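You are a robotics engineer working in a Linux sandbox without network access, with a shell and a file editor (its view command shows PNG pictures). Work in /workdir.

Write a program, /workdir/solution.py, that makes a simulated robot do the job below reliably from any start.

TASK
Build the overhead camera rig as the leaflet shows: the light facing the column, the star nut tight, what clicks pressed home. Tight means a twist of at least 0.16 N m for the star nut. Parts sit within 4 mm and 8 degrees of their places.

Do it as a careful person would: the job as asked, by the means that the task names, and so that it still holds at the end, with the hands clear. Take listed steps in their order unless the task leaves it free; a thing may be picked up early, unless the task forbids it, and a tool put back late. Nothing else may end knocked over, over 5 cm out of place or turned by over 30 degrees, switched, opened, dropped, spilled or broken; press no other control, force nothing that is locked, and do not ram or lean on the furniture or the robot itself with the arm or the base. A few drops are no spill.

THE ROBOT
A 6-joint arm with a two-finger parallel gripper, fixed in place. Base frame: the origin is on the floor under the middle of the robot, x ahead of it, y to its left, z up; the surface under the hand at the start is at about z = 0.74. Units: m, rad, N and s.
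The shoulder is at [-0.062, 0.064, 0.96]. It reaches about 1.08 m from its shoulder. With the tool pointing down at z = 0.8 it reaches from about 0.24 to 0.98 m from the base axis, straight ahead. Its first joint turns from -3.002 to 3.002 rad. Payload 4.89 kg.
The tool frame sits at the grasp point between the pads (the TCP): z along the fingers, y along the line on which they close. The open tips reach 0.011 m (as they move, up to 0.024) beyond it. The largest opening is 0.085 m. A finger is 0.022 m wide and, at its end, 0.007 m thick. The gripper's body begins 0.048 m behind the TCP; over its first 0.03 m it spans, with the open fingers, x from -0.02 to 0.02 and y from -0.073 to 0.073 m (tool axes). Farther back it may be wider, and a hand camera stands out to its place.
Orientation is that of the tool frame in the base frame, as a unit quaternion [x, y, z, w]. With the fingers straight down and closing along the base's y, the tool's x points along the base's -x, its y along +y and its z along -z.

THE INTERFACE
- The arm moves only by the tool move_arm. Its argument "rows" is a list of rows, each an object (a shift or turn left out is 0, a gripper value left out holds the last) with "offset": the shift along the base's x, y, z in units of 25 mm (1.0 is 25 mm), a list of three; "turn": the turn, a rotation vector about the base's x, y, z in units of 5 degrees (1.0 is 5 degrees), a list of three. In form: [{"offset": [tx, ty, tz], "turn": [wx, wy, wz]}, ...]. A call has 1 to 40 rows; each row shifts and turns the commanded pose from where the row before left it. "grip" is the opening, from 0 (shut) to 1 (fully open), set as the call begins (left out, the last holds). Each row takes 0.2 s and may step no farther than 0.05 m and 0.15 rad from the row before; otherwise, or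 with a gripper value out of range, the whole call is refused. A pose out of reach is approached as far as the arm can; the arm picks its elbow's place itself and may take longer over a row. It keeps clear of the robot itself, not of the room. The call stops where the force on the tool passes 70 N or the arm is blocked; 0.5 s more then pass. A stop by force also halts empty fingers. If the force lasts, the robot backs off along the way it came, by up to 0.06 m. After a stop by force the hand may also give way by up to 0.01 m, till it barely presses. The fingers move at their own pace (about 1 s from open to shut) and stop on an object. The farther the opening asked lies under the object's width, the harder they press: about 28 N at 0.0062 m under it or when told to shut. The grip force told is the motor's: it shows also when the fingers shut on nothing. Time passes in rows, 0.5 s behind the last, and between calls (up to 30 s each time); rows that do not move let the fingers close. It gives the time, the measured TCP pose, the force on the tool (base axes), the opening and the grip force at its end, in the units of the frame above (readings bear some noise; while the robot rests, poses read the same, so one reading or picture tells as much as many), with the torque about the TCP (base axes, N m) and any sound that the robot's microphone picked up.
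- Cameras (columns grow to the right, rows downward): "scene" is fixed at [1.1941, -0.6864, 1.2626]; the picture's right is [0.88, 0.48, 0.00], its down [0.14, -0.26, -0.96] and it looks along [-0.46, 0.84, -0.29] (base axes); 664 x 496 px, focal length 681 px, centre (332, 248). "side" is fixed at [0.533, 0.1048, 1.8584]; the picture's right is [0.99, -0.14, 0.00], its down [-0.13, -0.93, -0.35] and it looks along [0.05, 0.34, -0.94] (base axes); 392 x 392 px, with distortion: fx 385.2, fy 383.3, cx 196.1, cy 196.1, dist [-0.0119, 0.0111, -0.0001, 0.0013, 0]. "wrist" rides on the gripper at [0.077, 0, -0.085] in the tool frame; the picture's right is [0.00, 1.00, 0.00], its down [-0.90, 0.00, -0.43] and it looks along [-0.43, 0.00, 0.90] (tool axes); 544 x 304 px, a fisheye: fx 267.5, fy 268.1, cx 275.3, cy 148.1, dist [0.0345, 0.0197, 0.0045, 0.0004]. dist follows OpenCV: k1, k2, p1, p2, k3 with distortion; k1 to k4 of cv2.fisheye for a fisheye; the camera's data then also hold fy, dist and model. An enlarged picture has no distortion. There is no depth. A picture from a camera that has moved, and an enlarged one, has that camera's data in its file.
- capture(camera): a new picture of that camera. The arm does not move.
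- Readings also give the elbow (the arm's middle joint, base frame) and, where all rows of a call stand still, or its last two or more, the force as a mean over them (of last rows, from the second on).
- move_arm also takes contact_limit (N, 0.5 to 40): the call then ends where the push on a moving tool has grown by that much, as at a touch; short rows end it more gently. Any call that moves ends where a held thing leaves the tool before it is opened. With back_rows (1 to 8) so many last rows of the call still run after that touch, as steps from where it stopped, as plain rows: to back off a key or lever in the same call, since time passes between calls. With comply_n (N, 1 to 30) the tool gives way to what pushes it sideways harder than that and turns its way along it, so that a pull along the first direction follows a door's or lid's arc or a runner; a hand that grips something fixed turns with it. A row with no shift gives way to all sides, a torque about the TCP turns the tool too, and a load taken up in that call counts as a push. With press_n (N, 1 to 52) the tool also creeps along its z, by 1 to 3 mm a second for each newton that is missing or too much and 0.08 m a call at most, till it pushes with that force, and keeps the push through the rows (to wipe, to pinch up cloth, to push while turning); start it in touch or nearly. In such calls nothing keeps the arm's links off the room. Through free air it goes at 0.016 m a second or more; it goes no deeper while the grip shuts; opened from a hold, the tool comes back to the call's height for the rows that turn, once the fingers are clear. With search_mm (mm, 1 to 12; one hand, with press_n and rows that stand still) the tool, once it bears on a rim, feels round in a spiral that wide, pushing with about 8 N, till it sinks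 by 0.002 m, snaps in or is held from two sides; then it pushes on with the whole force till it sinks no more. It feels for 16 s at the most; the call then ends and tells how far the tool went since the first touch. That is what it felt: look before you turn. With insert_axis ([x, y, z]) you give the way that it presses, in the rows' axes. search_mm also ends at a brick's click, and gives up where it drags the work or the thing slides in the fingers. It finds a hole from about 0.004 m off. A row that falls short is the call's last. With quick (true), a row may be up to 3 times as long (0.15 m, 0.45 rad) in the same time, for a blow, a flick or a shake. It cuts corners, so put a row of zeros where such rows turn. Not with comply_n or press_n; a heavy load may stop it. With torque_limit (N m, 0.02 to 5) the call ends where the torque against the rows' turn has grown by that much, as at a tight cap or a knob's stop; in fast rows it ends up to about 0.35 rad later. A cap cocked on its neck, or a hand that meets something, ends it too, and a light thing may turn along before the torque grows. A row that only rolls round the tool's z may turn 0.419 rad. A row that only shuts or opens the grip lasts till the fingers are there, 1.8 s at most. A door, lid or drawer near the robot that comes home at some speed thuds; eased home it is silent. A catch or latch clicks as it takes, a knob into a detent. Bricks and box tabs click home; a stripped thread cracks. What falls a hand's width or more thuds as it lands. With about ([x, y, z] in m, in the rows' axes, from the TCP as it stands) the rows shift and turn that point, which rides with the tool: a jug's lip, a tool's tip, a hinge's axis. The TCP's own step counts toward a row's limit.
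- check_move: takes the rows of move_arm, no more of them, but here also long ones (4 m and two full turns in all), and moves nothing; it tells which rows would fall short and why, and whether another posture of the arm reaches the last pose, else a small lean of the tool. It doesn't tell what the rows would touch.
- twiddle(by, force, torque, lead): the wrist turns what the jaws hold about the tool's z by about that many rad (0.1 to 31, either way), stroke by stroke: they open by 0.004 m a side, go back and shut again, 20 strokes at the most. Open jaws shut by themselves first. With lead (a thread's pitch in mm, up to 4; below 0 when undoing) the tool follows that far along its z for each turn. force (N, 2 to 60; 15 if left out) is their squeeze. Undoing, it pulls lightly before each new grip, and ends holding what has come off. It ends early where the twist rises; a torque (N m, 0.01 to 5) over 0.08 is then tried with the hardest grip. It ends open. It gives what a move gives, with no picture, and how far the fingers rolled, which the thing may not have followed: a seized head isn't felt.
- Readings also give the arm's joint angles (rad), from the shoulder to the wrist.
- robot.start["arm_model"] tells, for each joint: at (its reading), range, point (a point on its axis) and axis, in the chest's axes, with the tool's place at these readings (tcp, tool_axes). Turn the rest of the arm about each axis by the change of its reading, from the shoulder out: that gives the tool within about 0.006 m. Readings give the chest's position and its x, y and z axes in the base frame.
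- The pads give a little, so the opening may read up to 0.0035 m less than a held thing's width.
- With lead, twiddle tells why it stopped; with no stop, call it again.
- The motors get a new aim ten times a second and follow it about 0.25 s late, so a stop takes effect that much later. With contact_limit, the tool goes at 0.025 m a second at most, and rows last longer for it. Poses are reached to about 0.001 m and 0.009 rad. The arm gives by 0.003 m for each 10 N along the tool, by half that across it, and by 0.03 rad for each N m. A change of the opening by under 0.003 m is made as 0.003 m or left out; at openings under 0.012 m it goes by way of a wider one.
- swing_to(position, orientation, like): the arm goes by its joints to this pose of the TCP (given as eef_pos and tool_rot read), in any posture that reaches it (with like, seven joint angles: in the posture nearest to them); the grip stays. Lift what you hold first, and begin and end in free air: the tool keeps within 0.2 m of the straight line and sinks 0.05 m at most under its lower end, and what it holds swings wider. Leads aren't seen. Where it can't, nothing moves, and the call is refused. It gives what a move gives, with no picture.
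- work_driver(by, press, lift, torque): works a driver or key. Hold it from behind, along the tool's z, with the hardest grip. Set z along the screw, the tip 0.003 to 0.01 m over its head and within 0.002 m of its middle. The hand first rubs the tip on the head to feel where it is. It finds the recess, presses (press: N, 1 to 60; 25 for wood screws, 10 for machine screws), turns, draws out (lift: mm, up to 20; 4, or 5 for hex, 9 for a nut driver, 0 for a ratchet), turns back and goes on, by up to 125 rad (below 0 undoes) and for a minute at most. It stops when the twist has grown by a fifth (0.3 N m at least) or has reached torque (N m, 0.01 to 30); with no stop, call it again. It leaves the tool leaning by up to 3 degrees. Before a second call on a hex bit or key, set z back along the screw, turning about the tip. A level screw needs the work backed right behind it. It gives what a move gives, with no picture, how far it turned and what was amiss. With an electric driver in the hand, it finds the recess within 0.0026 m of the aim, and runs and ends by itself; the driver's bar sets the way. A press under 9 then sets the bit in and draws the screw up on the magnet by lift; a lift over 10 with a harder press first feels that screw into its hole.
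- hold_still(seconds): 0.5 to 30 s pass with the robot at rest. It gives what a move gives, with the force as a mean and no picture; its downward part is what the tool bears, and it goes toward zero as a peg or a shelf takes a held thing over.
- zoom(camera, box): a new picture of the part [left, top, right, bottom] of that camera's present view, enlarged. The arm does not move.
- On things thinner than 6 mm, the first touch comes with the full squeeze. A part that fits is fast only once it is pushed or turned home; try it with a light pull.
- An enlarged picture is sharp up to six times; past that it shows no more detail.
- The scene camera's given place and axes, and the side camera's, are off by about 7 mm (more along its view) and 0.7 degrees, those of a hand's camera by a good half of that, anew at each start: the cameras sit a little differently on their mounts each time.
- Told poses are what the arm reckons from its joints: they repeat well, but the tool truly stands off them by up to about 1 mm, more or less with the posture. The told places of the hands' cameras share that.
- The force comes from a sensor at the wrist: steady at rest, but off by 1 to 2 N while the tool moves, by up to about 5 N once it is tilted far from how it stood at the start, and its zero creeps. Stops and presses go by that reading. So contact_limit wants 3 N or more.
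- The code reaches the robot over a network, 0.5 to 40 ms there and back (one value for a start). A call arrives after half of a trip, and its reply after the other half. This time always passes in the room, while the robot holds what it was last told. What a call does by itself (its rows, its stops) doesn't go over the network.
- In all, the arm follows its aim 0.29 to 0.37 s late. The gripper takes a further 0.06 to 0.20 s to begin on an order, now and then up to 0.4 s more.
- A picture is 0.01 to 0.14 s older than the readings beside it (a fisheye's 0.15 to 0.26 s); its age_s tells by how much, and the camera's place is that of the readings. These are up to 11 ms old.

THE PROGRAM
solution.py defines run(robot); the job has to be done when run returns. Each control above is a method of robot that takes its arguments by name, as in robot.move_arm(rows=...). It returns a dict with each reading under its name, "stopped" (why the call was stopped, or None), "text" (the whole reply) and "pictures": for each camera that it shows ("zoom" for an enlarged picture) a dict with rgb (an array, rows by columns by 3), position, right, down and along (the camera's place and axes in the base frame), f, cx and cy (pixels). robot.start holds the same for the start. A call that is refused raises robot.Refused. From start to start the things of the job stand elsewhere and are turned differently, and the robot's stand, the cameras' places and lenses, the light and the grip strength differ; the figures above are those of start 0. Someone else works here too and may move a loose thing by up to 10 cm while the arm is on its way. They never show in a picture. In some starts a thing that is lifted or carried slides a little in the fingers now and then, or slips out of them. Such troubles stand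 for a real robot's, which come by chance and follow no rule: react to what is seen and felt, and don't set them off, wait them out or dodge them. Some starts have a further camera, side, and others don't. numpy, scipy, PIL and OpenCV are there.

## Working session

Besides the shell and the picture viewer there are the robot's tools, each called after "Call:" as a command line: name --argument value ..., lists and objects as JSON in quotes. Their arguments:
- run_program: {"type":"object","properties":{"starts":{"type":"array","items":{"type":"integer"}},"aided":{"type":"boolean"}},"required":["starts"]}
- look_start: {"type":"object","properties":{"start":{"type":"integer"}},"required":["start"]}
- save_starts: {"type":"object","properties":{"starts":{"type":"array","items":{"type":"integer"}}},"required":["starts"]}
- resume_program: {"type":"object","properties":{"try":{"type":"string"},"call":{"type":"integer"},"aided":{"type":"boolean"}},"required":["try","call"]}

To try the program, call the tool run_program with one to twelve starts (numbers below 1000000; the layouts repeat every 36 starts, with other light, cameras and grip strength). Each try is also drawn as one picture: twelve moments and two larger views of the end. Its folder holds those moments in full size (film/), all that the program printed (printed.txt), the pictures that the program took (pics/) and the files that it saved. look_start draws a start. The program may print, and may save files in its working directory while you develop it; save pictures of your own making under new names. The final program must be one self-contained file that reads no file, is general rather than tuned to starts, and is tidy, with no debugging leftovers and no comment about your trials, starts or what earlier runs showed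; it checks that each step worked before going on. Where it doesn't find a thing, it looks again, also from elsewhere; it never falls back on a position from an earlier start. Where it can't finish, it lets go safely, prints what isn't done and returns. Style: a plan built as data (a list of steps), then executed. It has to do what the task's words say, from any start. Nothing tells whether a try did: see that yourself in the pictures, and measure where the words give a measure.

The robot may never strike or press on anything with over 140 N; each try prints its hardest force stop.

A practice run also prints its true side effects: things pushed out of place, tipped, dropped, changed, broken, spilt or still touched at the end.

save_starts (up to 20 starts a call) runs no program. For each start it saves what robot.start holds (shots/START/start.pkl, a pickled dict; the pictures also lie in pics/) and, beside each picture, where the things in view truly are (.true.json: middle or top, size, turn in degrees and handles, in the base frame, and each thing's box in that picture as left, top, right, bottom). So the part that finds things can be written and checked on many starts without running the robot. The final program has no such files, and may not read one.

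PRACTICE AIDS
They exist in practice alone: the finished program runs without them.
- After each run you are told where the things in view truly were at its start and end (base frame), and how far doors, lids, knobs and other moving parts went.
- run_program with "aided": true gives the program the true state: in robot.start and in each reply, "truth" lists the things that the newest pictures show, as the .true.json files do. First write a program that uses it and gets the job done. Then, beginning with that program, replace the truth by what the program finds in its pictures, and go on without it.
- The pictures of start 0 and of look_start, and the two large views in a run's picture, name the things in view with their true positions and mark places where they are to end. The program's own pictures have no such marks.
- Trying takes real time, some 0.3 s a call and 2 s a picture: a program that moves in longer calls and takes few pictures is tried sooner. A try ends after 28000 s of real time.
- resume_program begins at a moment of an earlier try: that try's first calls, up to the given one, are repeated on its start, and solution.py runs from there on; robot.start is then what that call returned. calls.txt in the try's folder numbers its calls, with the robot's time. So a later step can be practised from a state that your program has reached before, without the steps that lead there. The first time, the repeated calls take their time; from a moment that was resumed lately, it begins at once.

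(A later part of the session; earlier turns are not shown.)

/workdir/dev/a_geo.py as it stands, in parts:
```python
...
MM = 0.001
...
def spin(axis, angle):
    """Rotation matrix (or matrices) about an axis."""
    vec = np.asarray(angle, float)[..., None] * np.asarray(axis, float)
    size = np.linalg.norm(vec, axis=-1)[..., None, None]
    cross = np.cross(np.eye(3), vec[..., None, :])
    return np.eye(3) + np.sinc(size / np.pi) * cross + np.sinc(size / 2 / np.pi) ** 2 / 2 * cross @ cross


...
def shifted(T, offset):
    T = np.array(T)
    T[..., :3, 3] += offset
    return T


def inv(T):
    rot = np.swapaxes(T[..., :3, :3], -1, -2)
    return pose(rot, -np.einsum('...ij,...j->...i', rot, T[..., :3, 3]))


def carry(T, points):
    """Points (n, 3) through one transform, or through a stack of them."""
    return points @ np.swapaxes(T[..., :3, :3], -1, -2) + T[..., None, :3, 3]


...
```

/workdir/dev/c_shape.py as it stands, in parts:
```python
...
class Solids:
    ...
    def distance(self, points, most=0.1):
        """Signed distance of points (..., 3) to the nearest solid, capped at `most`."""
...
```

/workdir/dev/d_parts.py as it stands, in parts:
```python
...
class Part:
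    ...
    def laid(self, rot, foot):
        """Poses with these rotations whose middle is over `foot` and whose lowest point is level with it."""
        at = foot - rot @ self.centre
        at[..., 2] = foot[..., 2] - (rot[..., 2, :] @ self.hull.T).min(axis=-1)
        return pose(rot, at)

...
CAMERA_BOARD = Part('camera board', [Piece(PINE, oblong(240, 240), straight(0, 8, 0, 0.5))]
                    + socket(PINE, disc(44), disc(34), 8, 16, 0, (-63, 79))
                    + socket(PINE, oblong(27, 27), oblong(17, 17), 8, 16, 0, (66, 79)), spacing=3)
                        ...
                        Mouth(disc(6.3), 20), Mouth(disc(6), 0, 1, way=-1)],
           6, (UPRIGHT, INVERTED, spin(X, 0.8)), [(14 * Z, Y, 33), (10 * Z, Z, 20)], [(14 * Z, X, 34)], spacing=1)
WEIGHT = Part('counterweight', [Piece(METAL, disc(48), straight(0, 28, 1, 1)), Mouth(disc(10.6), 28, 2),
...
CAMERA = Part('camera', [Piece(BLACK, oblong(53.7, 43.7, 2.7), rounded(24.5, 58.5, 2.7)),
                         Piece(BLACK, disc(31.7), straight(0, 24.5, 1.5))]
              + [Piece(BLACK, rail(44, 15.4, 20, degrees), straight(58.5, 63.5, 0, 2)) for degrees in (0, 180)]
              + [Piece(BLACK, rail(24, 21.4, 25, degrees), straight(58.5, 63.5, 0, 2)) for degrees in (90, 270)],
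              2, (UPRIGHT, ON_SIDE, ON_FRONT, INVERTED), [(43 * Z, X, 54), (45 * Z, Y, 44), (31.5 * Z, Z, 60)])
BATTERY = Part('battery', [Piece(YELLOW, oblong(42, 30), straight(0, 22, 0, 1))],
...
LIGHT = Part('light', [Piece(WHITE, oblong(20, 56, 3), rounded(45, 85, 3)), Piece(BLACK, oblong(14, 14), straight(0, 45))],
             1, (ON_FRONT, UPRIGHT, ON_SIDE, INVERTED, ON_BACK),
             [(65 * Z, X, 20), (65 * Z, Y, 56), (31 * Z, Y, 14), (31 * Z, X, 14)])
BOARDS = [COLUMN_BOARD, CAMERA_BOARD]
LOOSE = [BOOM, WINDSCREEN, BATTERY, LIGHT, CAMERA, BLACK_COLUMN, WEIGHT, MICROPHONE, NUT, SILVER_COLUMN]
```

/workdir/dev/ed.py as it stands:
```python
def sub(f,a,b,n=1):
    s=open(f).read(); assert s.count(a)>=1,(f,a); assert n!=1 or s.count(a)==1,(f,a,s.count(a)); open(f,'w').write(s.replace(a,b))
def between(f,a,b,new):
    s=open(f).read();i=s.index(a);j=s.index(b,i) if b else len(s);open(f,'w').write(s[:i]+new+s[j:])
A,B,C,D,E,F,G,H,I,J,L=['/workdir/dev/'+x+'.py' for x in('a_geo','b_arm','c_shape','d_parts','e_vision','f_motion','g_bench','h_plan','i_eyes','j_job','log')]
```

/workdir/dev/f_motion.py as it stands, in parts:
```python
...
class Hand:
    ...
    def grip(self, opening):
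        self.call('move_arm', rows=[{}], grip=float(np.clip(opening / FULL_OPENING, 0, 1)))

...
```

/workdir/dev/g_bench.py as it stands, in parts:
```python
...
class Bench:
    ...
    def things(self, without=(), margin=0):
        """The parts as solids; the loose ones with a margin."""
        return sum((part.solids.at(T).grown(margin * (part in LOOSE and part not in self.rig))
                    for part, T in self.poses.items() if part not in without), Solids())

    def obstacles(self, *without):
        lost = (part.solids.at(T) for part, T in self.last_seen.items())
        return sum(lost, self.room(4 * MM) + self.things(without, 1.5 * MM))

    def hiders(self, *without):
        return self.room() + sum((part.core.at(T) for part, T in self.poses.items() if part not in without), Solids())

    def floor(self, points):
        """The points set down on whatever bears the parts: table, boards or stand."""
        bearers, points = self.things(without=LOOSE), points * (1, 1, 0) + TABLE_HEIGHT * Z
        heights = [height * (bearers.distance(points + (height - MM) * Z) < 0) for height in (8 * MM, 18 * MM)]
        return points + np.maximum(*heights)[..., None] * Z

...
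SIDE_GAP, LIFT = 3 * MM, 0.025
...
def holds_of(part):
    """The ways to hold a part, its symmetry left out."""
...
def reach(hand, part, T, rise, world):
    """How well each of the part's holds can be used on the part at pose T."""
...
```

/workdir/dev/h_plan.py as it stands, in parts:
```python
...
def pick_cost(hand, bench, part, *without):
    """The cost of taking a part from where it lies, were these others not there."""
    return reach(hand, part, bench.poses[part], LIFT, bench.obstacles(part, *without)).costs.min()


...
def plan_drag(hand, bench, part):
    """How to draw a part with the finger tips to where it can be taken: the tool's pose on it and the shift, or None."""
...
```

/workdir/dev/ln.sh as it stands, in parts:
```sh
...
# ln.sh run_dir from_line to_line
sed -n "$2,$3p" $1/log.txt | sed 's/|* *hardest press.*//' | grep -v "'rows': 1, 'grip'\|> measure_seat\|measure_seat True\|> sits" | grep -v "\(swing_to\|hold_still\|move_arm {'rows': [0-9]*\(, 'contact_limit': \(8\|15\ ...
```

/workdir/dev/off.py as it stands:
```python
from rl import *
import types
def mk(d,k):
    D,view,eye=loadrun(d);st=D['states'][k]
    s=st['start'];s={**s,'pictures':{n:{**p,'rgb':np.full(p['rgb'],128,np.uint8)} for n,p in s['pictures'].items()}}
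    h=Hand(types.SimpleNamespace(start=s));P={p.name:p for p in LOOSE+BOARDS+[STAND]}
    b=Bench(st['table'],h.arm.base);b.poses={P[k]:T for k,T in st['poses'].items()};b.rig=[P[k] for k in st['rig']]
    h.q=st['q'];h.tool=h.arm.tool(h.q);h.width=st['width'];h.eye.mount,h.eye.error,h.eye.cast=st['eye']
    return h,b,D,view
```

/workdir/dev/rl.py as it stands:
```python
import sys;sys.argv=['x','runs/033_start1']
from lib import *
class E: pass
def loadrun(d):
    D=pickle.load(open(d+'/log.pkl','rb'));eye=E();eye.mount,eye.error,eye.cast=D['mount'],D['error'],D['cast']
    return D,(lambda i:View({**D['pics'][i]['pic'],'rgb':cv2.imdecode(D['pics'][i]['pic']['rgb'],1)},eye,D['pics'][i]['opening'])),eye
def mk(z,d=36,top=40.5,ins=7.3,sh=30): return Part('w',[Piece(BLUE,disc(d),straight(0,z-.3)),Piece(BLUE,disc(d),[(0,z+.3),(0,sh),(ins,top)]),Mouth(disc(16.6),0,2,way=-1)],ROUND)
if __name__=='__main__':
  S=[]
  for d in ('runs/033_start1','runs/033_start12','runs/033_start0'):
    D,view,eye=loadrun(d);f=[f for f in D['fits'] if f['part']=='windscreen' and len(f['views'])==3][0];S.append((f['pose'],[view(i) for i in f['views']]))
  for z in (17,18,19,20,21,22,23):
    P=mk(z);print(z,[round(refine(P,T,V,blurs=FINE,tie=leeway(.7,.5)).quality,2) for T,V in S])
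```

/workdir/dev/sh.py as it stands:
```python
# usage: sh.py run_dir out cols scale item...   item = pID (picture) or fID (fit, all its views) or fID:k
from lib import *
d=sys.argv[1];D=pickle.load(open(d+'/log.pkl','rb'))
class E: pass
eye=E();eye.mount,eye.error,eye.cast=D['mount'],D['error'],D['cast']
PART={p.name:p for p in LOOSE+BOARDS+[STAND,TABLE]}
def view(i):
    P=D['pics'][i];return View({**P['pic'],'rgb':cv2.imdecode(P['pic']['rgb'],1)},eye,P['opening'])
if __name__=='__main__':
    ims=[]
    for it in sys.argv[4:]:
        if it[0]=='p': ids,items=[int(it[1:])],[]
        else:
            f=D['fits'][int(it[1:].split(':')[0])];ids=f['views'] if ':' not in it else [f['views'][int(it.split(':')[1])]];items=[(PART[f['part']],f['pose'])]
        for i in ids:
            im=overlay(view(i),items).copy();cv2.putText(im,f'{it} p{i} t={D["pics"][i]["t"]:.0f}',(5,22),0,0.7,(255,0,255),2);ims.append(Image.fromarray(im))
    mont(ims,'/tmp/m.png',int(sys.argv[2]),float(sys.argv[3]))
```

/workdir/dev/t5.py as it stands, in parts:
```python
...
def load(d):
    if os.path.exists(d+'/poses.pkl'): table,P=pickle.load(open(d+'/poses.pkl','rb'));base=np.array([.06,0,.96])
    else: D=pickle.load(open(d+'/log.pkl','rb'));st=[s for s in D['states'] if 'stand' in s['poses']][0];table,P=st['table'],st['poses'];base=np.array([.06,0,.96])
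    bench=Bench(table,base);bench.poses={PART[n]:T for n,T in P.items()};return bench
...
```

```bash
cd /workdir; python3 dev/sh.py runs/049_start22 2 1 f123; cat > /tmp/a.py <<'EOF'
import sys;sys.path.insert(0,'/workdir/dev')
from off import *
h,b,D,view=mk('runs/049_start22',12)
T=b.poses[LIGHT];print((inv(b.table)@T).round(3));print('hull',carry(inv(b.table)@T,LIGHT.hull).min(0),carry(inv(b.table)@T,LIGHT.hull).max(0))
print('board',(inv(b.table)@b.poses[CAMERA_BOARD]).round(3)); print('base',carry(inv(b.table),b.base[None]))
world=b.obstacles(LIGHT)
for m in (4,0,-2,-6,-12,-20):
    h.arm.margin=m*MM;print(m,np.isfinite(reach(h,LIGHT,T,LIFT,world).costs).sum(), plan_drag(h,b,LIGHT) is not None)
h.arm.margin=4*MM
hull=carry(T,LIGHT.hull)
for shift in np.concatenate([spin(Z, np.arange(12) * np.pi / 6)[..., 0] * length for length in (0.04, 0.07, 0.11)]):
    gaps = world.distance(hull + 3 * MM * Z + np.linspace(0, shift, 8)[:, None]).min(axis=1)
    print((b.table[:3,:3].T@shift/MM).round(),(gaps/MM).round(1),np.isfinite(reach(h, LIGHT, shifted(T, shift), LIFT, world).costs).sum())
EOF
python3 /tmp/a.py
```

```text
[[ 0.01 -0.6   0.8   0.34]
 [ 0.15 -0.79 -0.6   0.02]
 [ 0.99  0.13  0.09  0.01]
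 [ 0.    0.    0.    1.  ]]
hull [ 0.34 -0.05  0.  ] [0.42 0.03 0.03]
board [[ 1.    0.05  0.    0.31]
 [-0.05  1.   -0.   -0.15]
 [-0.    0.    1.   -0.  ]
 [ 0.    0.    0.    1.  ]]
base [[-0.07 -0.88  0.22]]
4 0 False
0 0 False
-2 0 False
-6 0 False
-12 0 False
-20 0 False
[28. 28.  0.] [ -2.2  -6.3 -10.3 -14.3 -18.4 -22.4 -26.4 -30.5] 0
[10. 39.  0.] [ -2.2  -7.7 -13.3 -18.8 -24.3 -29.8 -35.3 -40.9] 0
[-10.  39.   0.] [ -2.2  -7.7 -13.3 -18.8 -24.3 -29.8 -35.4 -40.9] 0
[-28.  28.   0.] [ -2.2  -6.3 -10.3 -14.4 -18.4 -22.5 -26.5 -30.5] 0
[-39.  10.   0.] [ -2.2  -3.7  -5.2  -6.7  -8.2  -9.7 -11.1 -12.6] 0
[-39. -10.   0.] [-2.2 -0.8  0.7  2.   1.4  1.1  0.9  0.6] 0
[-28. -28.   0.] [-2.2  1.8  0.4 -2.3 -2.5 -2.1 -3.3 -3.3] 0
[-10. -39.   0.] [-2.2  1.8 -1.  -2.5 -3.4 -3.5 -3.5 -3.5] 0
[ 10. -39.   0.] [-2.2  1.9 -1.  -2.1 -2.  -2.  -2.5 -3.3] 0
[ 28. -28.   0.] [-2.2  1.8  1.5  0.8  0.4 -0.6 -0.9 -1. ] 0
[ 39. -10.   0.] [-2.2 -0.7  0.7  2.2  2.2  1.7  1.6  1.3] 0
[39. 10.  0.] [ -2.2  -3.7  -5.2  -6.6  -8.1  -9.6 -11.1 -12.5] 0
[50. 49.  0.] [ -2.2  -9.3 -16.4 -23.4 -30.5 -37.5 -44.6 -51.7] 0
[18. 68.  0.] [ -2.2 -11.9 -21.5 -31.2 -40.9 -50.5 -60.2 -69.8] 0
[-18.  68.   0.] [ -2.2 -11.9 -21.6 -31.2 -40.9 -50.5 -60.2 -69.9] 0
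[-49.  50.   0.] [ -2.2  -9.3 -16.4 -23.5 -30.5 -37.6 -44.7 -51.8] 0
[-68.  18.   0.] [ -2.2  -4.8  -7.4 -10.  -12.6 -15.2 -17.8 -20.4] 0
[-68. -18.   0.] [-2.2  0.3  1.5  1.1  0.6  0.2  0.2  0.2] 0
[-50. -49.   0.] [-2.2  1.5 -2.5 -1.1 -3.3 -2.  -3.3 -4. ] 0
[-18. -68.   0.] [-2.2 -0.6 -3.4 -3.5 -3.5 -3.9 -3.9 -3.9] 0
[ 18. -68.   0.] [-2.2 -0.5 -2.  -2.  -3.3 -3.9 -3.9 -3.8] 0
[ 49. -50.   0.] [-2.2  1.5  0.6  0.4 -1.  -1.9 -1.  -1.4] 0
[ 68. -18.   0.] [-2.2  0.4  2.2  1.6  1.3  1.1  0.7  2.4] 0
[68. 18.  0.] [ -2.2  -4.8  -7.4 -10.  -12.5 -15.1 -17.7 -20.3] 0
[78. 78.  0.] [ -2.2 -13.3 -24.4 -35.5 -46.6 -57.7 -68.8 -79.9] 0
[ 29. 106.   0.] [  -2.2  -17.4  -32.6  -47.7  -62.9  -78.1  -93.3 -108.4] 0
[-28. 106.   0.] [  -2.2  -17.4  -32.6  -47.8  -63.   -78.1  -93.3 -108.5] 0
[-78.  78.   0.] [ -2.2 -13.4 -24.5 -35.6 -46.7 -57.9 -69.  -80.1] 0
[-106.   29.    0.] [ -2.2  -6.3 -10.4 -14.5 -18.6 -22.7 -26.8 -30.8] 0
[-106.  -28.    0.] [-2.2  1.8  1.   0.2  0.2 -1.2 -1.4 -3.9] 0
[-78. -78.   0.] [-2.2 -1.3 -1.7 -2.  -4.  -4.  -4.  -4. ] 0
[ -29. -106.    0.] [-2.2 -2.5 -3.5 -3.9 -3.9 -3.9 -3.9 -3.8] 0
[  28. -106.    0.] [-2.2 -2.5 -2.  -3.8 -3.8 -3.8 -3.9 -3.9] 0
[ 78. -78.   0.] [-2.2  1.   0.4 -2.2 -0.9 -1.4 -1.3 -1.3] 0
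[106. -29.   0.] [-2.2  1.9  1.6  1.1  0.8  2.4  3.7  3.7] 0
[106.  28.   0.] [ -2.2  -6.3 -10.3 -14.4 -18.4 -22.5 -26.5 -30.6] 0
```

View /tmp/m.png

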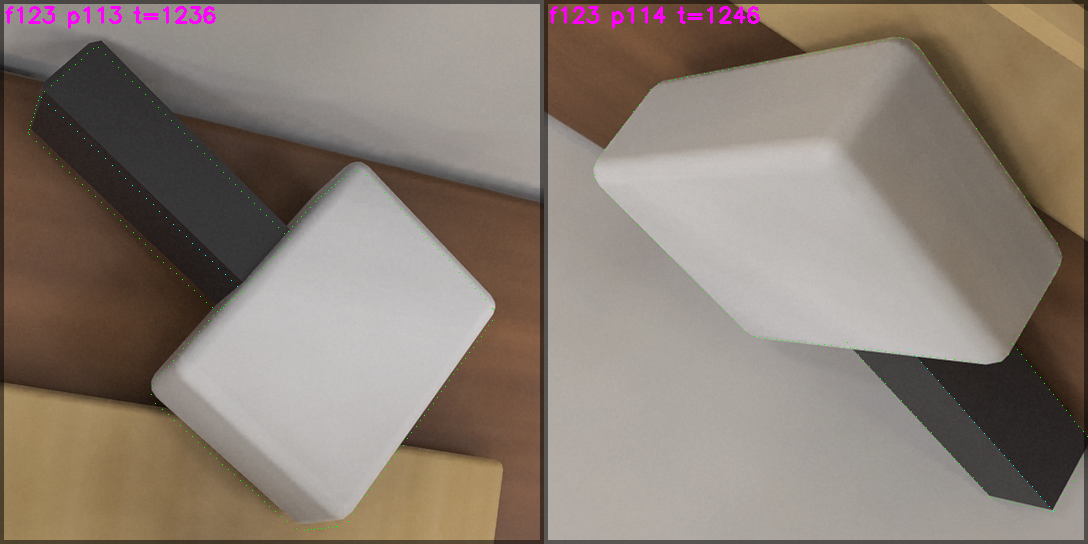

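```bash
cd /workdir; cat > dev/mc.py <<'EOF'
# Monte Carlo: which resting poses cannot be taken
import sys;args=sys.argv[1:]
from off import *
import off
B={}
for d in sorted(glob.glob('runs/04[5-9]_*')):
    try: D=pickle.load(open(d+'/log.pkl','rb'))
    except: continue
    st=D['states'][1]
    if 'stand' in st['poses']: B[int(d.split('start')[1])%36]=(d,carry(inv(st['table']),np.array([[.06,0,.96]]))[0,:2])
if not args:
    for k in sorted(B): print(k,B[k][1])
    raise SystemExit
rng=np.random.default_rng(int(args[0]));N=int(args[1]);names=args[2:]
benches=[mk(B[k][0],1)[:2] for k in sorted(B)]
for part in LOOSE:
    if names and part.name[:3] not in names: continue
    bad=[];n=0
    while n<N:
        h,b0=benches[rng.integers(len(benches))];b=copy(b0);b.poses={p:T for p,T in b0.poses.items() if p not in LOOSE};b.last_seen={}
        xy=rng.uniform((-.46,-.29),(.46,0.0));ri=rng.integers(len(part.rests));yaw=rng.uniform(0,6.283)
        foot=b.floor(carry(b.table,np.r_[xy,0][None]))[0];T=part.laid(b.table[:3,:3]@spin(Z,yaw)@part.rests[ri],foot)
        if b.hiders().distance(carry(T,part.hull)+MM*Z).min()<0: continue
        if carry(inv(b.table)@T,part.hull)[:,1].max()>0.025: continue
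        n+=1;b.poses[part]=T;h.arm.margin=-2*MM
        if pick_cost(h,b,part)==np.inf:
            dr=plan_drag(h,b,part) is not None
            bad.append((ri,dr,(xy*1000).round().tolist(),round(np.linalg.norm((foot-b.base)[:2]),2),round(float(b.things(without=LOOSE+BOARDS).distance(carry(T,part.hull),0.2).min()),3)))
    print(part.name,f'inf {len(bad)}/{N}, no drag either {sum(not x[1] for x in bad)}')
    for x in bad:
        if not x[1]: print('    ',x,flush=True)
EOF
python3 dev/mc.py; (time python3 dev/mc.py 1 150 lig bat cam mic win > /tmp/mc1.txt) 2>&1 | grep real & (time python3 dev/mc.py 1 150 boo bla cou sta sil > /tmp/mc2.txt) 2>&1 | grep real; wait; cat /tmp/mc1.txt /tmp/mc2.txt
```

```text
1 [-0.07 -0.93]
2 [-0.02 -0.78]
3 [-0.02 -0.83]
4 [-0.12 -0.78]
5 [-0.12 -0.83]
6 [-0.02 -0.88]
7 [ 0.08 -0.88]
8 [ 0.03 -0.78]
9 [-0.07 -0.88]
10 [-0.07 -0.78]
11 [-0.02 -0.83]
12 [-0.16 -0.68]
14 [-0.02 -0.93]
15 [-0.02 -0.83]
17 [-0.16 -0.68]
18 [-0.02 -0.88]
19 [-0.07 -0.78]
20 [-0.07 -0.88]
21 [-0.07 -0.88]
22 [-0.07 -0.88]
23 [-0.12 -0.83]
24 [-0.06 -0.81]
25 [ 0.03 -0.83]
real	0m38.637s
real	0m49.770s
windscreen inf 0/150, no drag either 0
battery inf 7/150, no drag either 0
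light inf 5/150, no drag either 2
     (np.int64(2), False, [-225.0, -34.0], np.float64(0.65), 0.126)
     (np.int64(1), False, [162.0, -2.0], np.float64(0.85), 0.031)
camera inf 2/150, no drag either 1
     (np.int64(2), False, [286.0, -25.0], np.float64(0.93), 0.147)
microphone inf 0/150, no drag either 0
boom inf 8/150, no drag either 0
black column inf 2/150, no drag either 0
counterweight inf 2/150, no drag either 2
     (np.int64(1), False, [99.0, -5.0], np.float64(0.84), -0.0)
     (np.int64(1), False, [-17.0, -4.0], np.float64(0.88), -0.001)
star nut inf 4/150, no drag either 0
silver column inf 7/150, no drag either 3
     (np.int64(1), False, [-438.0, -39.0], np.float64(0.97), 0.2)
     (np.int64(1), False, [-117.0, -29.0], np.float64(0.88), -0.0)
     (np.int64(1), False, [-83.0, -4.0], np.float64(0.83), 0.007)
```

```bash
cd /workdir; python3 - <<'EOF'
import re
s=open('dev/mc.py').read()
s=s.replace("xy=rng.uniform((-.46,-.29),(.46,0.0));","xy=rng.uniform((-.46,-.29),(.46,0.0)) if not os.environ.get('FAR') else rng.uniform((.2,-.08),(.46,0.005))*(rng.choice([-1,1]),1);")
s=s.replace("bad.append((ri,dr,(xy*1000).round().tolist(),round(np.linalg.norm((foot-b.base)[:2]),2),","bad.append((int(ri),dr,(xy*1000).round().tolist(),round(np.degrees(yaw)),round(float(np.linalg.norm((foot-b.base)[:2])),2),")
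open('dev/mc.py','w').write(s)
EOF
export FAR=1; (time python3 dev/mc.py 1 150 lig bat cam mic win > /tmp/mc1.txt) 2>&1 | grep real & (time python3 dev/mc.py 1 150 boo bla cou sta sil > /tmp/mc2.txt) 2>&1 | grep real; wait; cat /tmp/mc1.txt /tmp/mc2.txt
```

```text
real	0m39.997s
real	0m55.678s
windscreen inf 0/150, no drag either 0
battery inf 4/150, no drag either 0
light inf 19/150, no drag either 11
     (2, False, [280.0, -10.0], 63, 0.94, 0.153)
     (0, False, [-333.0, -16.0], 347, 0.69, 0.2)
     (2, False, [-296.0, -12.0], 95, 0.91, 0.169)
     (0, False, [-362.0, -10.0], 359, 0.7, 0.185)
     (4, False, [202.0, -23.0], 185, 0.89, 0.052)
     (2, False, [-381.0, -24.0], 286, 0.93, 0.188)
     (4, False, [261.0, -16.0], 3, 0.91, 0.111)
     (4, False, [398.0, -17.0], 160, 0.98, 0.2)
     (2, False, [302.0, -12.0], 69, 0.93, 0.172)
     (0, False, [371.0, -22.0], 359, 0.9, 0.2)
     (4, False, [318.0, -18.0], 19, 0.88, 0.158)
camera inf 24/150, no drag either 10
     (1, False, [-349.0, -15.0], 93, 0.91, 0.159)
     (1, False, [-258.0, -3.0], 75, 0.91, 0.145)
     (2, False, [412.0, -12.0], 9, 0.88, 0.2)
     (2, False, [274.0, -7.0], 167, 0.87, 0.101)
     (2, False, [-388.0, -21.0], 206, 0.94, 0.2)
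     (1, False, [266.0, -20.0], 105, 0.86, 0.099)
     (2, False, [-311.0, -18.0], 195, 0.68, 0.2)
     (2, False, [352.0, -23.0], 161, 0.94, 0.2)
     (2, False, [-433.0, -9.0], 203, 0.96, 0.2)
     (1, False, [-382.0, -12.0], 278, 0.92, 0.2)
microphone inf 2/150, no drag either 0
boom inf 33/150, no drag either 4
     (3, False, [-294.0, -33.0], 1, 0.87, 0.032)
     (3, False, [332.0, -40.0], 3, 0.87, 0.081)
     (2, False, [265.0, -22.0], 5, 0.91, 0.053)
     (3, False, [-355.0, -33.0], 180, 0.8, 0.11)
black column inf 20/150, no drag either 16
     (1, False, [-232.0, -18.0], 79, 0.94, 0.098)
     (1, False, [238.0, -4.0], 76, 0.93, 0.081)
     (1, False, [-349.0, -21.0], 275, 0.84, 0.139)
     (0, False, [246.0, 2.0], 57, 0.97, 0.149)
     (1, False, [382.0, -53.0], 223, 0.99, 0.191)
     (0, False, [-213.0, 4.0], 35, 0.9, 0.111)
     (1, False, [-399.0, -0.0], 263, 0.88, 0.192)
     (1, False, [290.0, -16.0], 105, 0.8, 0.106)
     (1, False, [-335.0, -24.0], 281, 0.68, 0.14)
     (1, False, [223.0, -2.0], 91, 0.97, 0.039)
     (1, False, [-381.0, -1.0], 262, 0.99, 0.2)
     (1, False, [-275.0, -44.0], 275, 0.91, 0.105)
     (1, False, [396.0, -45.0], 56, 0.96, 0.2)
     (1, False, [-348.0, -11.0], 85, 0.98, 0.196)
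     (1, False, [-264.0, -3.0], 101, 0.83, 0.152)
     (1, False, [273.0, -4.0], 80, 0.94, 0.059)
counterweight inf 0/150, no drag either 0
star nut inf 28/150, no drag either 5
     (1, False, [-204.0, -13.0], 153, 0.89, 0.107)
     (1, False, [312.0, 5.0], 63, 0.92, 0.2)
     (2, False, [229.0, -24.0], 98, 0.85, 0.056)
     (1, False, [418.0, 4.0], 255, 0.89, 0.2)
     (1, False, [-402.0, -2.0], 294, 1.01, 0.2)
silver column inf 20/150, no drag either 10
     (1, False, [-450.0, -19.0], 308, 0.96, 0.2)
     (1, False, [-284.0, -3.0], 290, 0.97, 0.165)
     (1, False, [-269.0, -25.0], 80, 0.82, 0.117)
     (1, False, [-445.0, -36.0], 109, 0.94, 0.2)
     (1, False, [223.0, -40.0], 81, 0.78, 0.068)
     (1, False, [390.0, -57.0], 240, 0.95, 0.2)
     (1, False, [405.0, -11.0], 67, 0.97, 0.2)
     (1, False, [214.0, -3.0], 69, 0.86, 0.055)
     (1, False, [396.0, -12.0], 59, 0.97, 0.19)
     (1, False, [-362.0, -22.0], 305, 0.96, 0.2)
```

```bash
cd /workdir; sed -n 1,60p dev/c_shape.py; cat > /tmp/a.py <<'EOF'
import sys;sys.path.insert(0,'/workdir/dev')
from off import *
H=holds_of(CAMERA)
for w in np.unique(H.widths):
    g=H.widths==w;print(w,g.sum(),np.unique(H.poses[g][:,:3,2].round(2),axis=0).tolist())
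EOF
python3 /tmp/a.py
```

```text
# ---------------------------------------------------------------- shapes

class Solids:
    """Boxes and upright cylinders, each with its own pose, for distances and lines of sight."""

    def __init__(self, poses=(), halves=(), rounds=()):
        self.poses, self.halves = np.reshape(poses, (-1, 4, 4)), np.reshape(halves, (-1, 3))
        self.rounds = np.asarray(rounds, bool)

    @staticmethod
    def box(low, high):
        low, high = np.asarray(low, float), np.asarray(high, float)
        return Solids(pose(None, (low + high) / 2), (high - low) / 2, [False])

    def __add__(self, other):
        return Solids(*(np.concatenate([getattr(self, k), getattr(other, k)]) for k in ('poses', 'halves', 'rounds')))

    def at(self, T):
        return Solids(T @ self.poses, self.halves, self.rounds)

    def grown(self, margin):
        return Solids(self.poses, self.halves + margin, self.rounds)

    def distance(self, points, most=0.1):
        """Signed distance of points (..., 3) to the nearest solid, capped at `most`."""
        flat = points.reshape(-1, 3)
        nearest = np.full(len(flat), most)
        low, high = flat.min(axis=0, initial=np.inf) - most, flat.max(axis=0, initial=-np.inf) + most
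        for T, half, is_round in zip(self.poses, self.halves, self.rounds):
            span = np.abs(T[:3, :3]) @ half
            if (T[:3, 3] - span > high).any() or (T[:3, 3] + span < low).any():
                continue
            x, y, z = np.abs(T[:3, :3].T @ flat.T - (T[:3, 3] @ T[:3, :3])[:, None])
            a, c = (np.hypot(x, y) if is_round else x) - half[0], z - half[2]
            b = np.full_like(a, -1) if is_round else y - half[1]
            outside = np.sqrt(np.maximum(a, 0) ** 2 + np.maximum(b, 0) ** 2 + np.maximum(c, 0) ** 2)
            np.minimum(nearest, outside + np.minimum(np.maximum(np.maximum(a, b), c), 0), out=nearest)
        return nearest.reshape(points.shape[:-1])

    def between(self, point, radius, eyes):
        """The solids that may stand between a ball and any of the eyes."""
        if not len(self.poses):
            return self
        sights = np.linspace(point, eyes, 20).reshape(-1, 3)
        outside = np.maximum(np.abs(carry(inv(self.poses), sights)) - self.halves[:, None], 0)
        near = np.linalg.norm(outside, axis=-1).min(axis=1) < radius
        return Solids(self.poses[near], self.halves[near], self.rounds[near])

    def hide(self, points, eye):
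        """Which points (n, 3) are hidden from the eye."""
        if not len(self.poses) or not len(points):
            return np.zeros(len(points), bool)
        back = inv(self.poses)
        start = carry(back, points)
        ray = carry(back, eye[None]) - start
        ray[np.abs(ray) < 1e-9] = 1e-9
        a, b = (-self.halves[:, None] - start) / ray, (self.halves[:, None] - start) / ray
        enter, leave = np.minimum(a, b).max(axis=-1), np.maximum(a, b).min(axis=-1)
        if self.rounds.any():
            s, r = start[self.rounds, :, :2], ray[self.rounds, :, :2]
0.044 104 [[-1.0, 0.0, -0.0], [-0.97, 0.0, -0.26], [-0.97, 0.0, 0.26], [-0.87, 0.0, -0.5], [-0.87, 0.0, 0.5], [-0.71, 0.0, -0.71], [-0.71, 0.0, 0.71], [-0.5, 0.0, -0.87], [-0.5, 0.0, 0.87], [-0.26, 0.0, -0.97], [-0.26, 0.0, 0.97], [0.0, 0.0, -1.0], [-0.0, 0.0, 1.0]]
0.054 104 [[0.0, 0.0, -1.0], [0.0, 0.0, 1.0], [0.0, 0.26, -0.97], [0.0, 0.26, 0.97], [0.0, 0.5, -0.87], [0.0, 0.5, 0.87], [0.0, 0.71, -0.71], [0.0, 0.71, 0.71], [0.0, 0.87, -0.5], [0.0, 0.87, 0.5], [0.0, 0.97, -0.26], [0.0, 0.97, 0.26], [0.0, 1.0, -0.0]]
```

```bash
cd /workdir; cat > /tmp/a.py <<'EOF'
import sys;sys.path.insert(0,'/workdir/dev')
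from off import *
for p in LOOSE:
    out=[]
    for k,hd in enumerate([*p.holds,*p.spares]):
        q=copy(p);q.holds,q.spares=[hd],[]
        out.append(f'{hd[2]}:{len(holds_of(q).costs)}')
    print(p.name,out,len(holds_of(p).costs)*p.turns)
EOF
python3 /tmp/a.py
```

```text
boom ['32:104', '24:78', '10:136', '8:12', '8:12', '8:12', '8:12'] 366
windscreen ['36:104', '40:8'] 2688
battery ['30:104', '42:104', '22:96'] 608
light ['20:174', '56:168', '14:66', '14:86'] 494
camera ['54:104', '44:104', '60:0'] 416
black column ['22:88', '22:82'] 680
counterweight ['47.5:104', '28:8'] 2688
microphone ['22:104', '22:104', '60:8'] 5184
star nut ['33:104', '20:32', '34:104'] 1440
silver column ['22:100', '22:92'] 768
```

```bash
cd /workdir/dev; python3 - <<'EOF'
from ed import *
sub(D,"[(43 * Z, X, 54), (45 * Z, Y, 44), (31.5 * Z, Z, 60)])","[(43 * Z, X, 54), (45 * Z, Y, 44)],\n              [(31.7 * Z, Z, 63.5), (11 * Z, X, 32), (11 * Z, Y, 32)])")
sub(D,"(31 * Z, Y, 14), (31 * Z, X, 14)])","(31 * Z, Y, 14), (31 * Z, X, 14)],\n             [((0, y, 65), Z, 40) for y in (-20, 20)])")
sub(D,"[(14 * Z, X, 34)], spacing=1)","[(14 * Z, X, 34), (3.5 * Z, X, 18), (3.5 * Z, Y, 18)],\n           spacing=1)")
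EOF
cd ..; python3 /tmp/a.py;  export FAR=1; (time python3 dev/mc.py 1 200 lig  > /tmp/mc1.txt) 2>&1 | grep real & (time python3 dev/mc.py 1 200 cam sta > /tmp/mc2.txt) 2>&1 | grep real; wait; cat /tmp/mc1.txt /tmp/mc2.txt
```

```text
boom ['32:104', '24:78', '10:136', '8:12', '8:12', '8:12', '8:12'] 366
windscreen ['36:104', '40:8'] 2688
battery ['30:104', '42:104', '22:96'] 608
light ['20:174', '56:168', '14:66', '14:86', '40:48', '40:50'] 592
camera ['54:104', '44:104', '63.5:96', '32:36', '32:40'] 760
black column ['22:88', '22:82'] 680
counterweight ['47.5:104', '28:8'] 2688
microphone ['22:104', '22:104', '60:8'] 5184
star nut ['33:104', '20:32', '34:104', '18:2', '18:2'] 1464
silver column ['22:100', '22:92'] 768
real	0m9.236s
real	0m25.453s
light inf 4/200, no drag either 0
camera inf 0/200, no drag either 0
star nut inf 31/200, no drag either 2
     (1, False, [237.0, -24.0], 322, 0.96, 0.074)
     (1, False, [-232.0, -18.0], 79, 0.94, 0.132)
```

```bash
cd /workdir/dev; python3 - <<'EOF'
from ed import *
sub(D,"[(14 * Z, X, 34), (3.5 * Z, X, 18), (3.5 * Z, Y, 18)],\n           spacing=1)","[(14 * Z, X, 34), (9 * Z, Y, 33)],\n           spacing=1)")
sub(D,"for y in (-20, 20)","for y in (-22, 22)")
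EOF
cd ..; export FAR=1; (python3 dev/mc.py 1 200 lig  > /tmp/mc1.txt) & (python3 dev/mc.py 1 200 sta > /tmp/mc2.txt); wait; cat /tmp/mc1.txt /tmp/mc2.txt; awk '/> advance windscreen/{p=1} /> advance light/{p=0} p' runs/049_start21/log.txt | grep -v "fit .* windscreen \[[0-9]*\] " | cut -c1-175 | sed 's/move_arm//; s/stopped in row/row/; s/the force on the tool.*/F!/' | head -120
```

```text
light inf 6/200, no drag either 1
     (0, False, [288.0, -12.0], 351, 0.85, 0.109)
star nut inf 9/200, no drag either 1
     (2, False, [296.0, -6.0], 227, 0.95, 0.121)
1141.9 > advance windscreen #610
1141.9 > measure_seat windscreen #610
1144.2    #611  {'rows': 1, 'grip': 1.0} [ 591.4  384.4 1023.1] F [-1.5  0.6 -0.1] M [-0.04, -0.2, 0.05] w 0.0852 0.0  
1151.7    follow boom True [-0.09  0.06  0.1 ]
1151.7   fit 108 microphone [106, 107] q=0.53 n=250 moved [ 0. -0. -0.] [-0.  0.  0.] at [627.56 391.54 961.24] tilt 1.8
1151.7    follow microphone True [ 0.06 -0.42 -0.38]
1151.7    measure_seat True
1151.7 > locate windscreen #617
1166.9   fit 109 windscreen [108, 109] q=0.53 n=273 moved [ 1.05  2.59 -2.03] [-1.52  2.21  7.97] at [982.81 316.1  759.24] tilt 0.8
1166.9   fit 110 windscreen [108, 109] q=0.49 n=275 moved [-0.08  0.04 -0.  ] [-0.06  0.02  0.12] at [982.71 316.14 759.25] tilt 0.8
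1166.9    transfer windscreen 0.87 w 0.036000000000000004 z [ 0.13  0.48 -0.87] at [-1.65 -6.17 30.06] stop None
1166.9 > take windscreen #625
1169.6    #626  {'rows': 1, 'grip': 0.588} [941.3 297.3 831.7] F [-2.4  0.7 -0.3] M [-0.01, -0.25, -0.05] w 0.0504 0.0  
1174.4   fit 111 windscreen [108, 109, 110] q=0.50 n=407 moved [-0.17 -0.3  -0.26] [-0.22  0.08 -0.53] at [982.54 315.85 758.99] tilt 1.0
1175.6    #630  {'rows': 1} [959.1 303.5 805.6] F [-1.2  0.8  1.6] M [-0.12, -0.04, -0.09] w 0.0504 0.0  
1178.4    #631  {'rows': 11, 'contact_limit': 6} [977.2 313.7 769.9] F [-1.   0.4  1.7] M [-0.07, -0.01, -0.06] w 0.0504 0.1  
1180.4    #632  {'rows': 1, 'grip': 0.365} [976.9 313.6 769.6] F [-1.3  0.3  1.3] M [-0.04, -0.06, -0.07] w 0.034 8.2 row 1: the held thing left the tool 
1185.6    load -0.2 N moved [-1.68  0.66  1.16] [ -81.8     0.55 -143.83]
1187.8    #639  {'rows': 6, 'contact_limit': 15} [976.6 313.3 794.4] F [-1.2  0.7  0.3] M [-0.07, -0.1, -0.11] w 0.0312 4.5  
1188.9    load 0.9 N moved [ 0.02  0.14 -0.54] [-0.04  0.42 -0.06]
1188.9 > line_up windscreen #641
1190.8    #642  {'rows': 4, 'contact_limit': 8} [969.4 304.6 805.2] F [-1.   0.2  0.2] M [0.02, -0.07, -0.05] w 0.0312 4.4  
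1199.6    #646  {'rows': 2, 'contact_limit': 8} [ 624.8  388.4 1031.3] F [-0.8  0.4  1.7] M [-0.09, 0.0, -0.09] w 0.0312 4.9  
1200.6    load -0.1 N moved [ 0.43  0.13 -0.34] [0.02 0.09 0.11]
1200.6   fit 116 microphone [113] q=0.65 n=172 moved [-1.25 -0.81 -0.18] [ 0.11 -0.03 -0.  ] at [626.31 390.72 961.07] tilt 1.7
1201.8    #649  {'rows': 1} [ 623.6  388.  1023.7] F [-0.9  0.7  2.3] M [-0.18, 0.03, -0.09] w 0.0312 4.6  
1201.8 > slip_on windscreen #649
1203.6    #650  {'rows': 6, 'contact_limit': 5} [ 623.6  387.9 1017.6] F [-0.6  1.3  3. ] M [-0.18, 0.11, -0.08] w 0.0316 4.9  
1204.7    load -1.7 N moved [-0.18 -0.48  0.6 ] [ 0.01  0.09 -0.07]
1206.3    #653  {'rows': 6, 'contact_limit': 5} [ 623.6  387.9 1017.2] F [-1.3  0.3  3.6] M [-0.16, 0.02, -0.1] w 0.0312 4.7 row 4: F!
1207.4    load -2.0 N moved [-0.04  0.14  0.02] [-0.01 -0.21 -0.02]
1209.2    #656  {'rows': 6, 'contact_limit': 5} [ 623.5  387.9 1017.2] F [-1.   0.4  3.4] M [-0.16, 0.02, -0.1] w 0.0312 4.5 row 5: F!
1210.2    load -2.0 N moved [ 0.05 -0.06 -0.24] [-0.08 -0.    0.04]
1212.0    #659  {'rows': 6, 'contact_limit': 5} [ 623.4  388.  1017.2] F [-0.6  0.1  2.8] M [-0.11, 0.04, -0.08] w 0.0316 4.6 row 4: F!
1213.0    load -1.7 N moved [-0.05  0.05  0.17] [ 0.02 -0.01 -0.  ]
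1214.8    #662  {'rows': 6, 'contact_limit': 5} [ 623.3  388.  1017.2] F [-0.4  0.3  3. ] M [-0.14, 0.08, -0.07] w 0.0312 4.6 row 4: F!
1215.8    load -1.7 N moved [ 0.08 -0.06 -0.08] [-0.07 -0.01  0.04]
1217.8    #665  {'rows': 6, 'contact_limit': 5} [ 623.2  388.  1017.1] F [-0.6 -0.1  3. ] M [-0.1, 0.06, -0.07] w 0.0312 4.9 row 5: F!
1218.8    load -1.8 N moved [-0.01  0.05 -0.07] [ 0.04  0.06 -0.03]
1220.7    #668  {'rows': 6, 'contact_limit': 5} [ 623.5  387.9 1017. ] F [-0.9  0.1  3.3] M [-0.11, 0.08, -0.08] w 0.0312 4.5 row 4: F!
1221.7    load -1.6 N moved [-0.12  0.05 -0.06] [-0.05 -0.02  0.03]
1223.7    #671  {'rows': 6, 'contact_limit': 5} [ 623.4  387.8 1017. ] F [-1.   0.   3.2] M [-0.14, 0.06, -0.09] w 0.0312 4.5 row 5: F!
1224.7    load -1.0 N moved [ 0.12  0.11 -0.12] [ 0.04  0.12 -0.01]
1226.5    #674  {'rows': 6, 'contact_limit': 5} [ 623.3  387.7 1017.1] F [-0.2  0.   3.1] M [-0.09, 0.1, -0.05] w 0.0312 4.9 row 4: F!
1227.6    load -1.5 N moved [ 0.08 -0.08 -0.1 ] [-0.05 -0.05  0.03]
1229.3    #677  {'rows': 3} [ 624.   387.4 1030.9] F [-0.7  0.7  1.1] M [-0.1, -0.01, -0.09] w 0.0312 4.3  
1229.3 ! Setback in slip_on the windscreen did not find its way in
1229.3 ! Setback in advance the windscreen did not find its way in
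1229.3 = state 12 call 677
1230.3 > set_down  #678
1232.0    #679  {'rows': 3, 'contact_limit': 8} [ 625.4  388.1 1044.5] F [-1.1  0.1  1.2] M [-0.04, -0.04, -0.09] w 0.0312 4.7  
1240.3    load -1.0 N moved [-0.01 -0.56  0.04] [-0.14 -0.08  0.07]
1242.0    #685  {'rows': 3} [455.3 542.  785.8] F [0.4 0.7 2.4] M [-0.21, 0.12, -0.02] w 0.0312 4.5  
1242.8    #686  {'rows': 1} [454.4 542.4 785.7] F [0.1 0.4 2.4] M [-0.19, 0.08, -0.05] w 0.0312 4.1  
1245.8    #687  {'rows': 15, 'contact_limit': 3} [454.6 542.4 777.6] F [0.4 0.3 2.8] M [-0.2, 0.13, 0.01] w 0.0312 4.8 row 12: F!
1247.0    #688  {'rows': 1, 'grip': 0.588} [454.6 542.4 777.6] F [0.5 0.5 2.7] M [-0.22, 0.13, 0.0] w 0.0499 0.1  
1248.7    #689  {'rows': 5} [448.  518.4 821.4] F [0.  0.5 2.2] M [-0.16, 0.08, -0.04] w 0.0499 0.0  
1248.7 > advance windscreen #689
1248.7 > measure_seat windscreen #689
1249.9    #690  {'rows': 1, 'grip': 1.0} [447.9 518.5 821.4] F [-0.1  0.5  1.7] M [-0.12, 0.06, -0.06] w 0.0852 0.1  
1262.6    follow boom True [0.55 0.06 0.09]
1262.6   fit 127 microphone [124, 125] q=0.50 n=250 moved [0. 0. 0.] [-0.  0. -0.] at [627.47 392.14 961.11] tilt 1.7
1262.6    follow microphone True [1.16 1.41 0.04]
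1262.6    measure_seat True
1262.6 > locate windscreen #697
1272.1   fit 128 windscreen [126, 127] q=0.53 n=281 moved [ 0.08  1.55 -0.43] [-0.36 -0.28 -0.22] at [456.66 549.3  767.32] tilt 0.2
1272.1   fit 129 windscreen [126, 127] q=0.50 n=279 moved [-0.01  0.02 -0.02] [0.02 0.06 0.4 ] at [456.65 549.33 767.29] tilt 0.2
1272.1    transfer windscreen 0.53 w 0.036000000000000004 z [ 0.13  0.22 -0.97] at [-1.65 -2.86 31.33] stop None
1272.1 > take windscreen #703
1274.7    #704  {'rows': 1, 'grip': 0.588} [460.8 475.5 808.6] F [0.5 0.3 3.2] M [-0.31, 0.07, -0.01] w 0.0499 0.0  
1279.9   fit 130 windscreen [126, 127, 128] q=0.51 n=435 moved [ 0.29 -0.   -0.52] [ 0.07 -0.01 -0.56] at [456.94 549.32 766.77] tilt 0.1
1280.8    #709  {'rows': 1} [452.3 536.7 816.9] F [-0.1  0.6  1.1] M [-0.1, 0.03, -0.01] w 0.0499 0.0  
1283.7    #710  {'rows': 11, 'contact_limit': 6} [455.9 546.1 779.1] F [0.2 0.4 1.5] M [-0.07, 0.05, 0.0] w 0.0499 0.0  
1285.1    #711  {'rows': 1, 'grip': 0.365} [455.7 546.2 779. ] F [0.  0.5 2. ] M [-0.11, 0.04, 0.0] w 0.0307 5.4  
1288.2    load -0.3 N moved [-0.83  0.43  0.34] [-7.37 -0.96 27.85]
1290.4    #716  {'rows': 6, 'contact_limit': 15} [455.5 546.2 803.6] F [-0.1  0.6  0.7] M [-0.07, 0.02, -0.03] w 0.0307 5.9  
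1291.5    load 0.7 N moved [ 0.47 -0.13 -0.63] [-0.38  0.52  0.07]
1291.5 > line_up windscreen #718
1300.6    #722  {'rows': 3, 'contact_limit': 8} [ 626.2  391.6 1032.8] F [-0.3  0.1  0.9] M [-0.01, 0.0, -0.01] w 0.0307 5.9  
1301.7    load 0.5 N moved [-0.37 -0.01 -0.14] [ 0.   -0.18 -0.05]
1301.7   fit 135 microphone [131] q=0.27 n=55 moved [ 0.29 -0.33  0.31] [-0.05 -0.02 -0.  ] at [627.77 391.8  961.41] tilt 1.7
1302.9    #725  {'rows': 1} [ 625.4  392.7 1025.2] F [-0.1  0.3  0.6] M [-0.03, 0.03, -0.01] w 0.0307 5.3  
1303.8    #726  {'rows': 1} [ 626.5  391.4 1025. ] F [-0.1  0.5  1. ] M [-0.06, 0.04, -0.02] w 0.0307 5.8  
1303.8 > slip_on windscreen #726
1305.6    #727  {'rows': 6, 'contact_limit': 5} [ 626.7  391.6 1018.8] F [-1.3  0.5  2.9] M [-0.01, -0.08, -0.03] w 0.0307 6.2  
1306.6    load -1.6 N moved [-0.06 -0.24 -0.01] [0.05 0.24 0.07]
1308.7    #730  {'rows': 6, 'contact_limit': 5} [ 626.6  391.6 1018.4] F [-1.  -0.4  2.5] M [-0.03, -0.03, -0.02] w 0.0307 5.7 row 5: F!
1309.7    load -0.9 N moved [ 0.13  0.05 -0.02] [0.03 0.11 0.02]
1311.7    #733  {'rows': 6, 'contact_limit': 5} [ 626.6  391.6 1018.4] F [-1.1 -0.5  2.2] M [-0.03, -0.05, -0.03] w 0.0307 5.9 row 5: F!
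1312.7    load -0.8 N moved [-0.03  0.06  0.05] [ 0.18 -0.02  0.07]
1314.7    #736  {'rows': 6, 'contact_limit': 5} [ 626.6  391.5 1018.3] F [-0.2 -0.7  2.2] M [-0.01, 0.07, 0.0] w 0.0307 5.6 row 5: F!
1315.7    load -0.8 N moved [ 0.03 -0.02 -0.01] [-0.02 -0.06 -0.02]
1317.5    #739  {'rows': 6, 'contact_limit': 5} [ 626.6  391.5 1018.4] F [-0.8 -0.3  2. ] M [-0.05, -0.03, -0.02] w 0.0307 5.7 row 4: F!
1318.5    load -0.6 N moved [-0.02 -0.12  0.02] [0.02 0.05 0.01]
1320.3    #742  {'rows': 6, 'contact_limit': 5} [ 626.6  391.5 1018.3] F [-0.4  0.   1.9] M [-0.1, 0.04, -0.02] w 0.0307 6.3 row 5: F!
1321.4    load -0.7 N moved [ 0.06  0.06 -0.01] [-0.03  0.07  0.02]
1323.3    #745  {'rows': 6, 'contact_limit': 5} [ 626.6  391.5 1018.3] F [-0.4 -0.4  1.9] M [-0.04, 0.05, -0.01] w 0.0307 5.6 row 5: F!
1324.3    load -0.6 N moved [-0.06  0.01  0.02] [-0.11 -0.09 -0.07]
1326.2    #748  {'rows': 6, 'contact_limit': 5} [ 626.7  391.5 1018.3] F [-0.1 -0.2  2. ] M [-0.07, 0.11, -0.02] w 0.0307 5.7 row 5: F!
1327.2    load -0.6 N moved [-0.05 -0.03 -0.08] [-0.    0.03  0.02]
1329.2    #751  {'rows': 6, 'contact_limit': 5} [ 626.7  391.5 1018.3] F [-0.5 -0.2  2. ] M [-0.08, 0.04, -0.03] w 0.0307 6.3 row 5: F!
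1330.2    load -0.6 N moved [0.13 0.03 0.04] [ 0.06 -0.01  0.03]
1331.9    #754  {'rows': 3} [ 626.4  391.6 1031.5] F [-0.1  0.7  0.3] M [-0.07, 0.03, -0.04] w 0.0307 5.9  
1331.9 ! Setback in slip_on the windscreen did not find its way in
1331.9 ! Setback in advance the windscreen did not find its way in
1331.9 = state 13 call 754
1332.9 > set_down  #755
1334.6    #756  {'rows': 3, 'contact_limit': 8} [ 626.3  391.4 1042.2] F [-0.3  0.2  0.2] M [0.0, 0.01, -0.02] w 0.0307 5.6  
1345.4    load 1.6 N moved [-1.71 -0.7  -0.08] [ 0.08 -0.4  -0.19]
1347.0    #761  {'rows': 3} [465.5 556.6 787.5] F [0.4 0.2 0.5] M [0.01, 0.05, 0.03] w 0.0304 5.5  
1347.9    #762  {'rows': 1} [465.6 557.7 787.7] F [ 0.2  0.  -0.2] M [0.01, 0.04, 0.01] w 0.0304 5.4  
1350.7    #763  {'rows': 15, 'contact_limit': 3} [464.8 557.8 779.3] F [ 0.2  0.6 -0.2] M [-0.07, 0.04, 0.04] w 0.0304 5.7 row 11: F!
1351.9    #764  {'rows': 1, 'grip': 0.588} [464.8 557.8 779.4] F [ 0.2  0.2 -0.1] M [-0.02, 0.04, 0.03] w 0.0504 0.1  
1353.5    #765  {'rows': 5} [471.8 569.1 826.7] F [ 0.2 -0.1 -1. ] M [0.0, 0.06, 0.01] w 0.0504 0.0  
1353.5 > advance windscreen #765
1353.5 > measure_seat windscreen #765
1355.0    #766  {'rows': 1, 'grip': 1.0} [471.8 569.1 826.7] F [ 0.   0.3 -0.6] M [-0.04, 0.02, 0.02] w 0.0852 0.1  
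1365.9    follow boom True [-0.99 -0.44 -0.69]
1365.9   fit 146 microphone [142, 143] q=0.56 n=254 moved [ 0. -0.  0.] [ 0.  0. -0.] at [627.25 390.32 960.83] tilt 1.5
1365.9    follow microphone True [-0.23 -1.82 -0.28]
```

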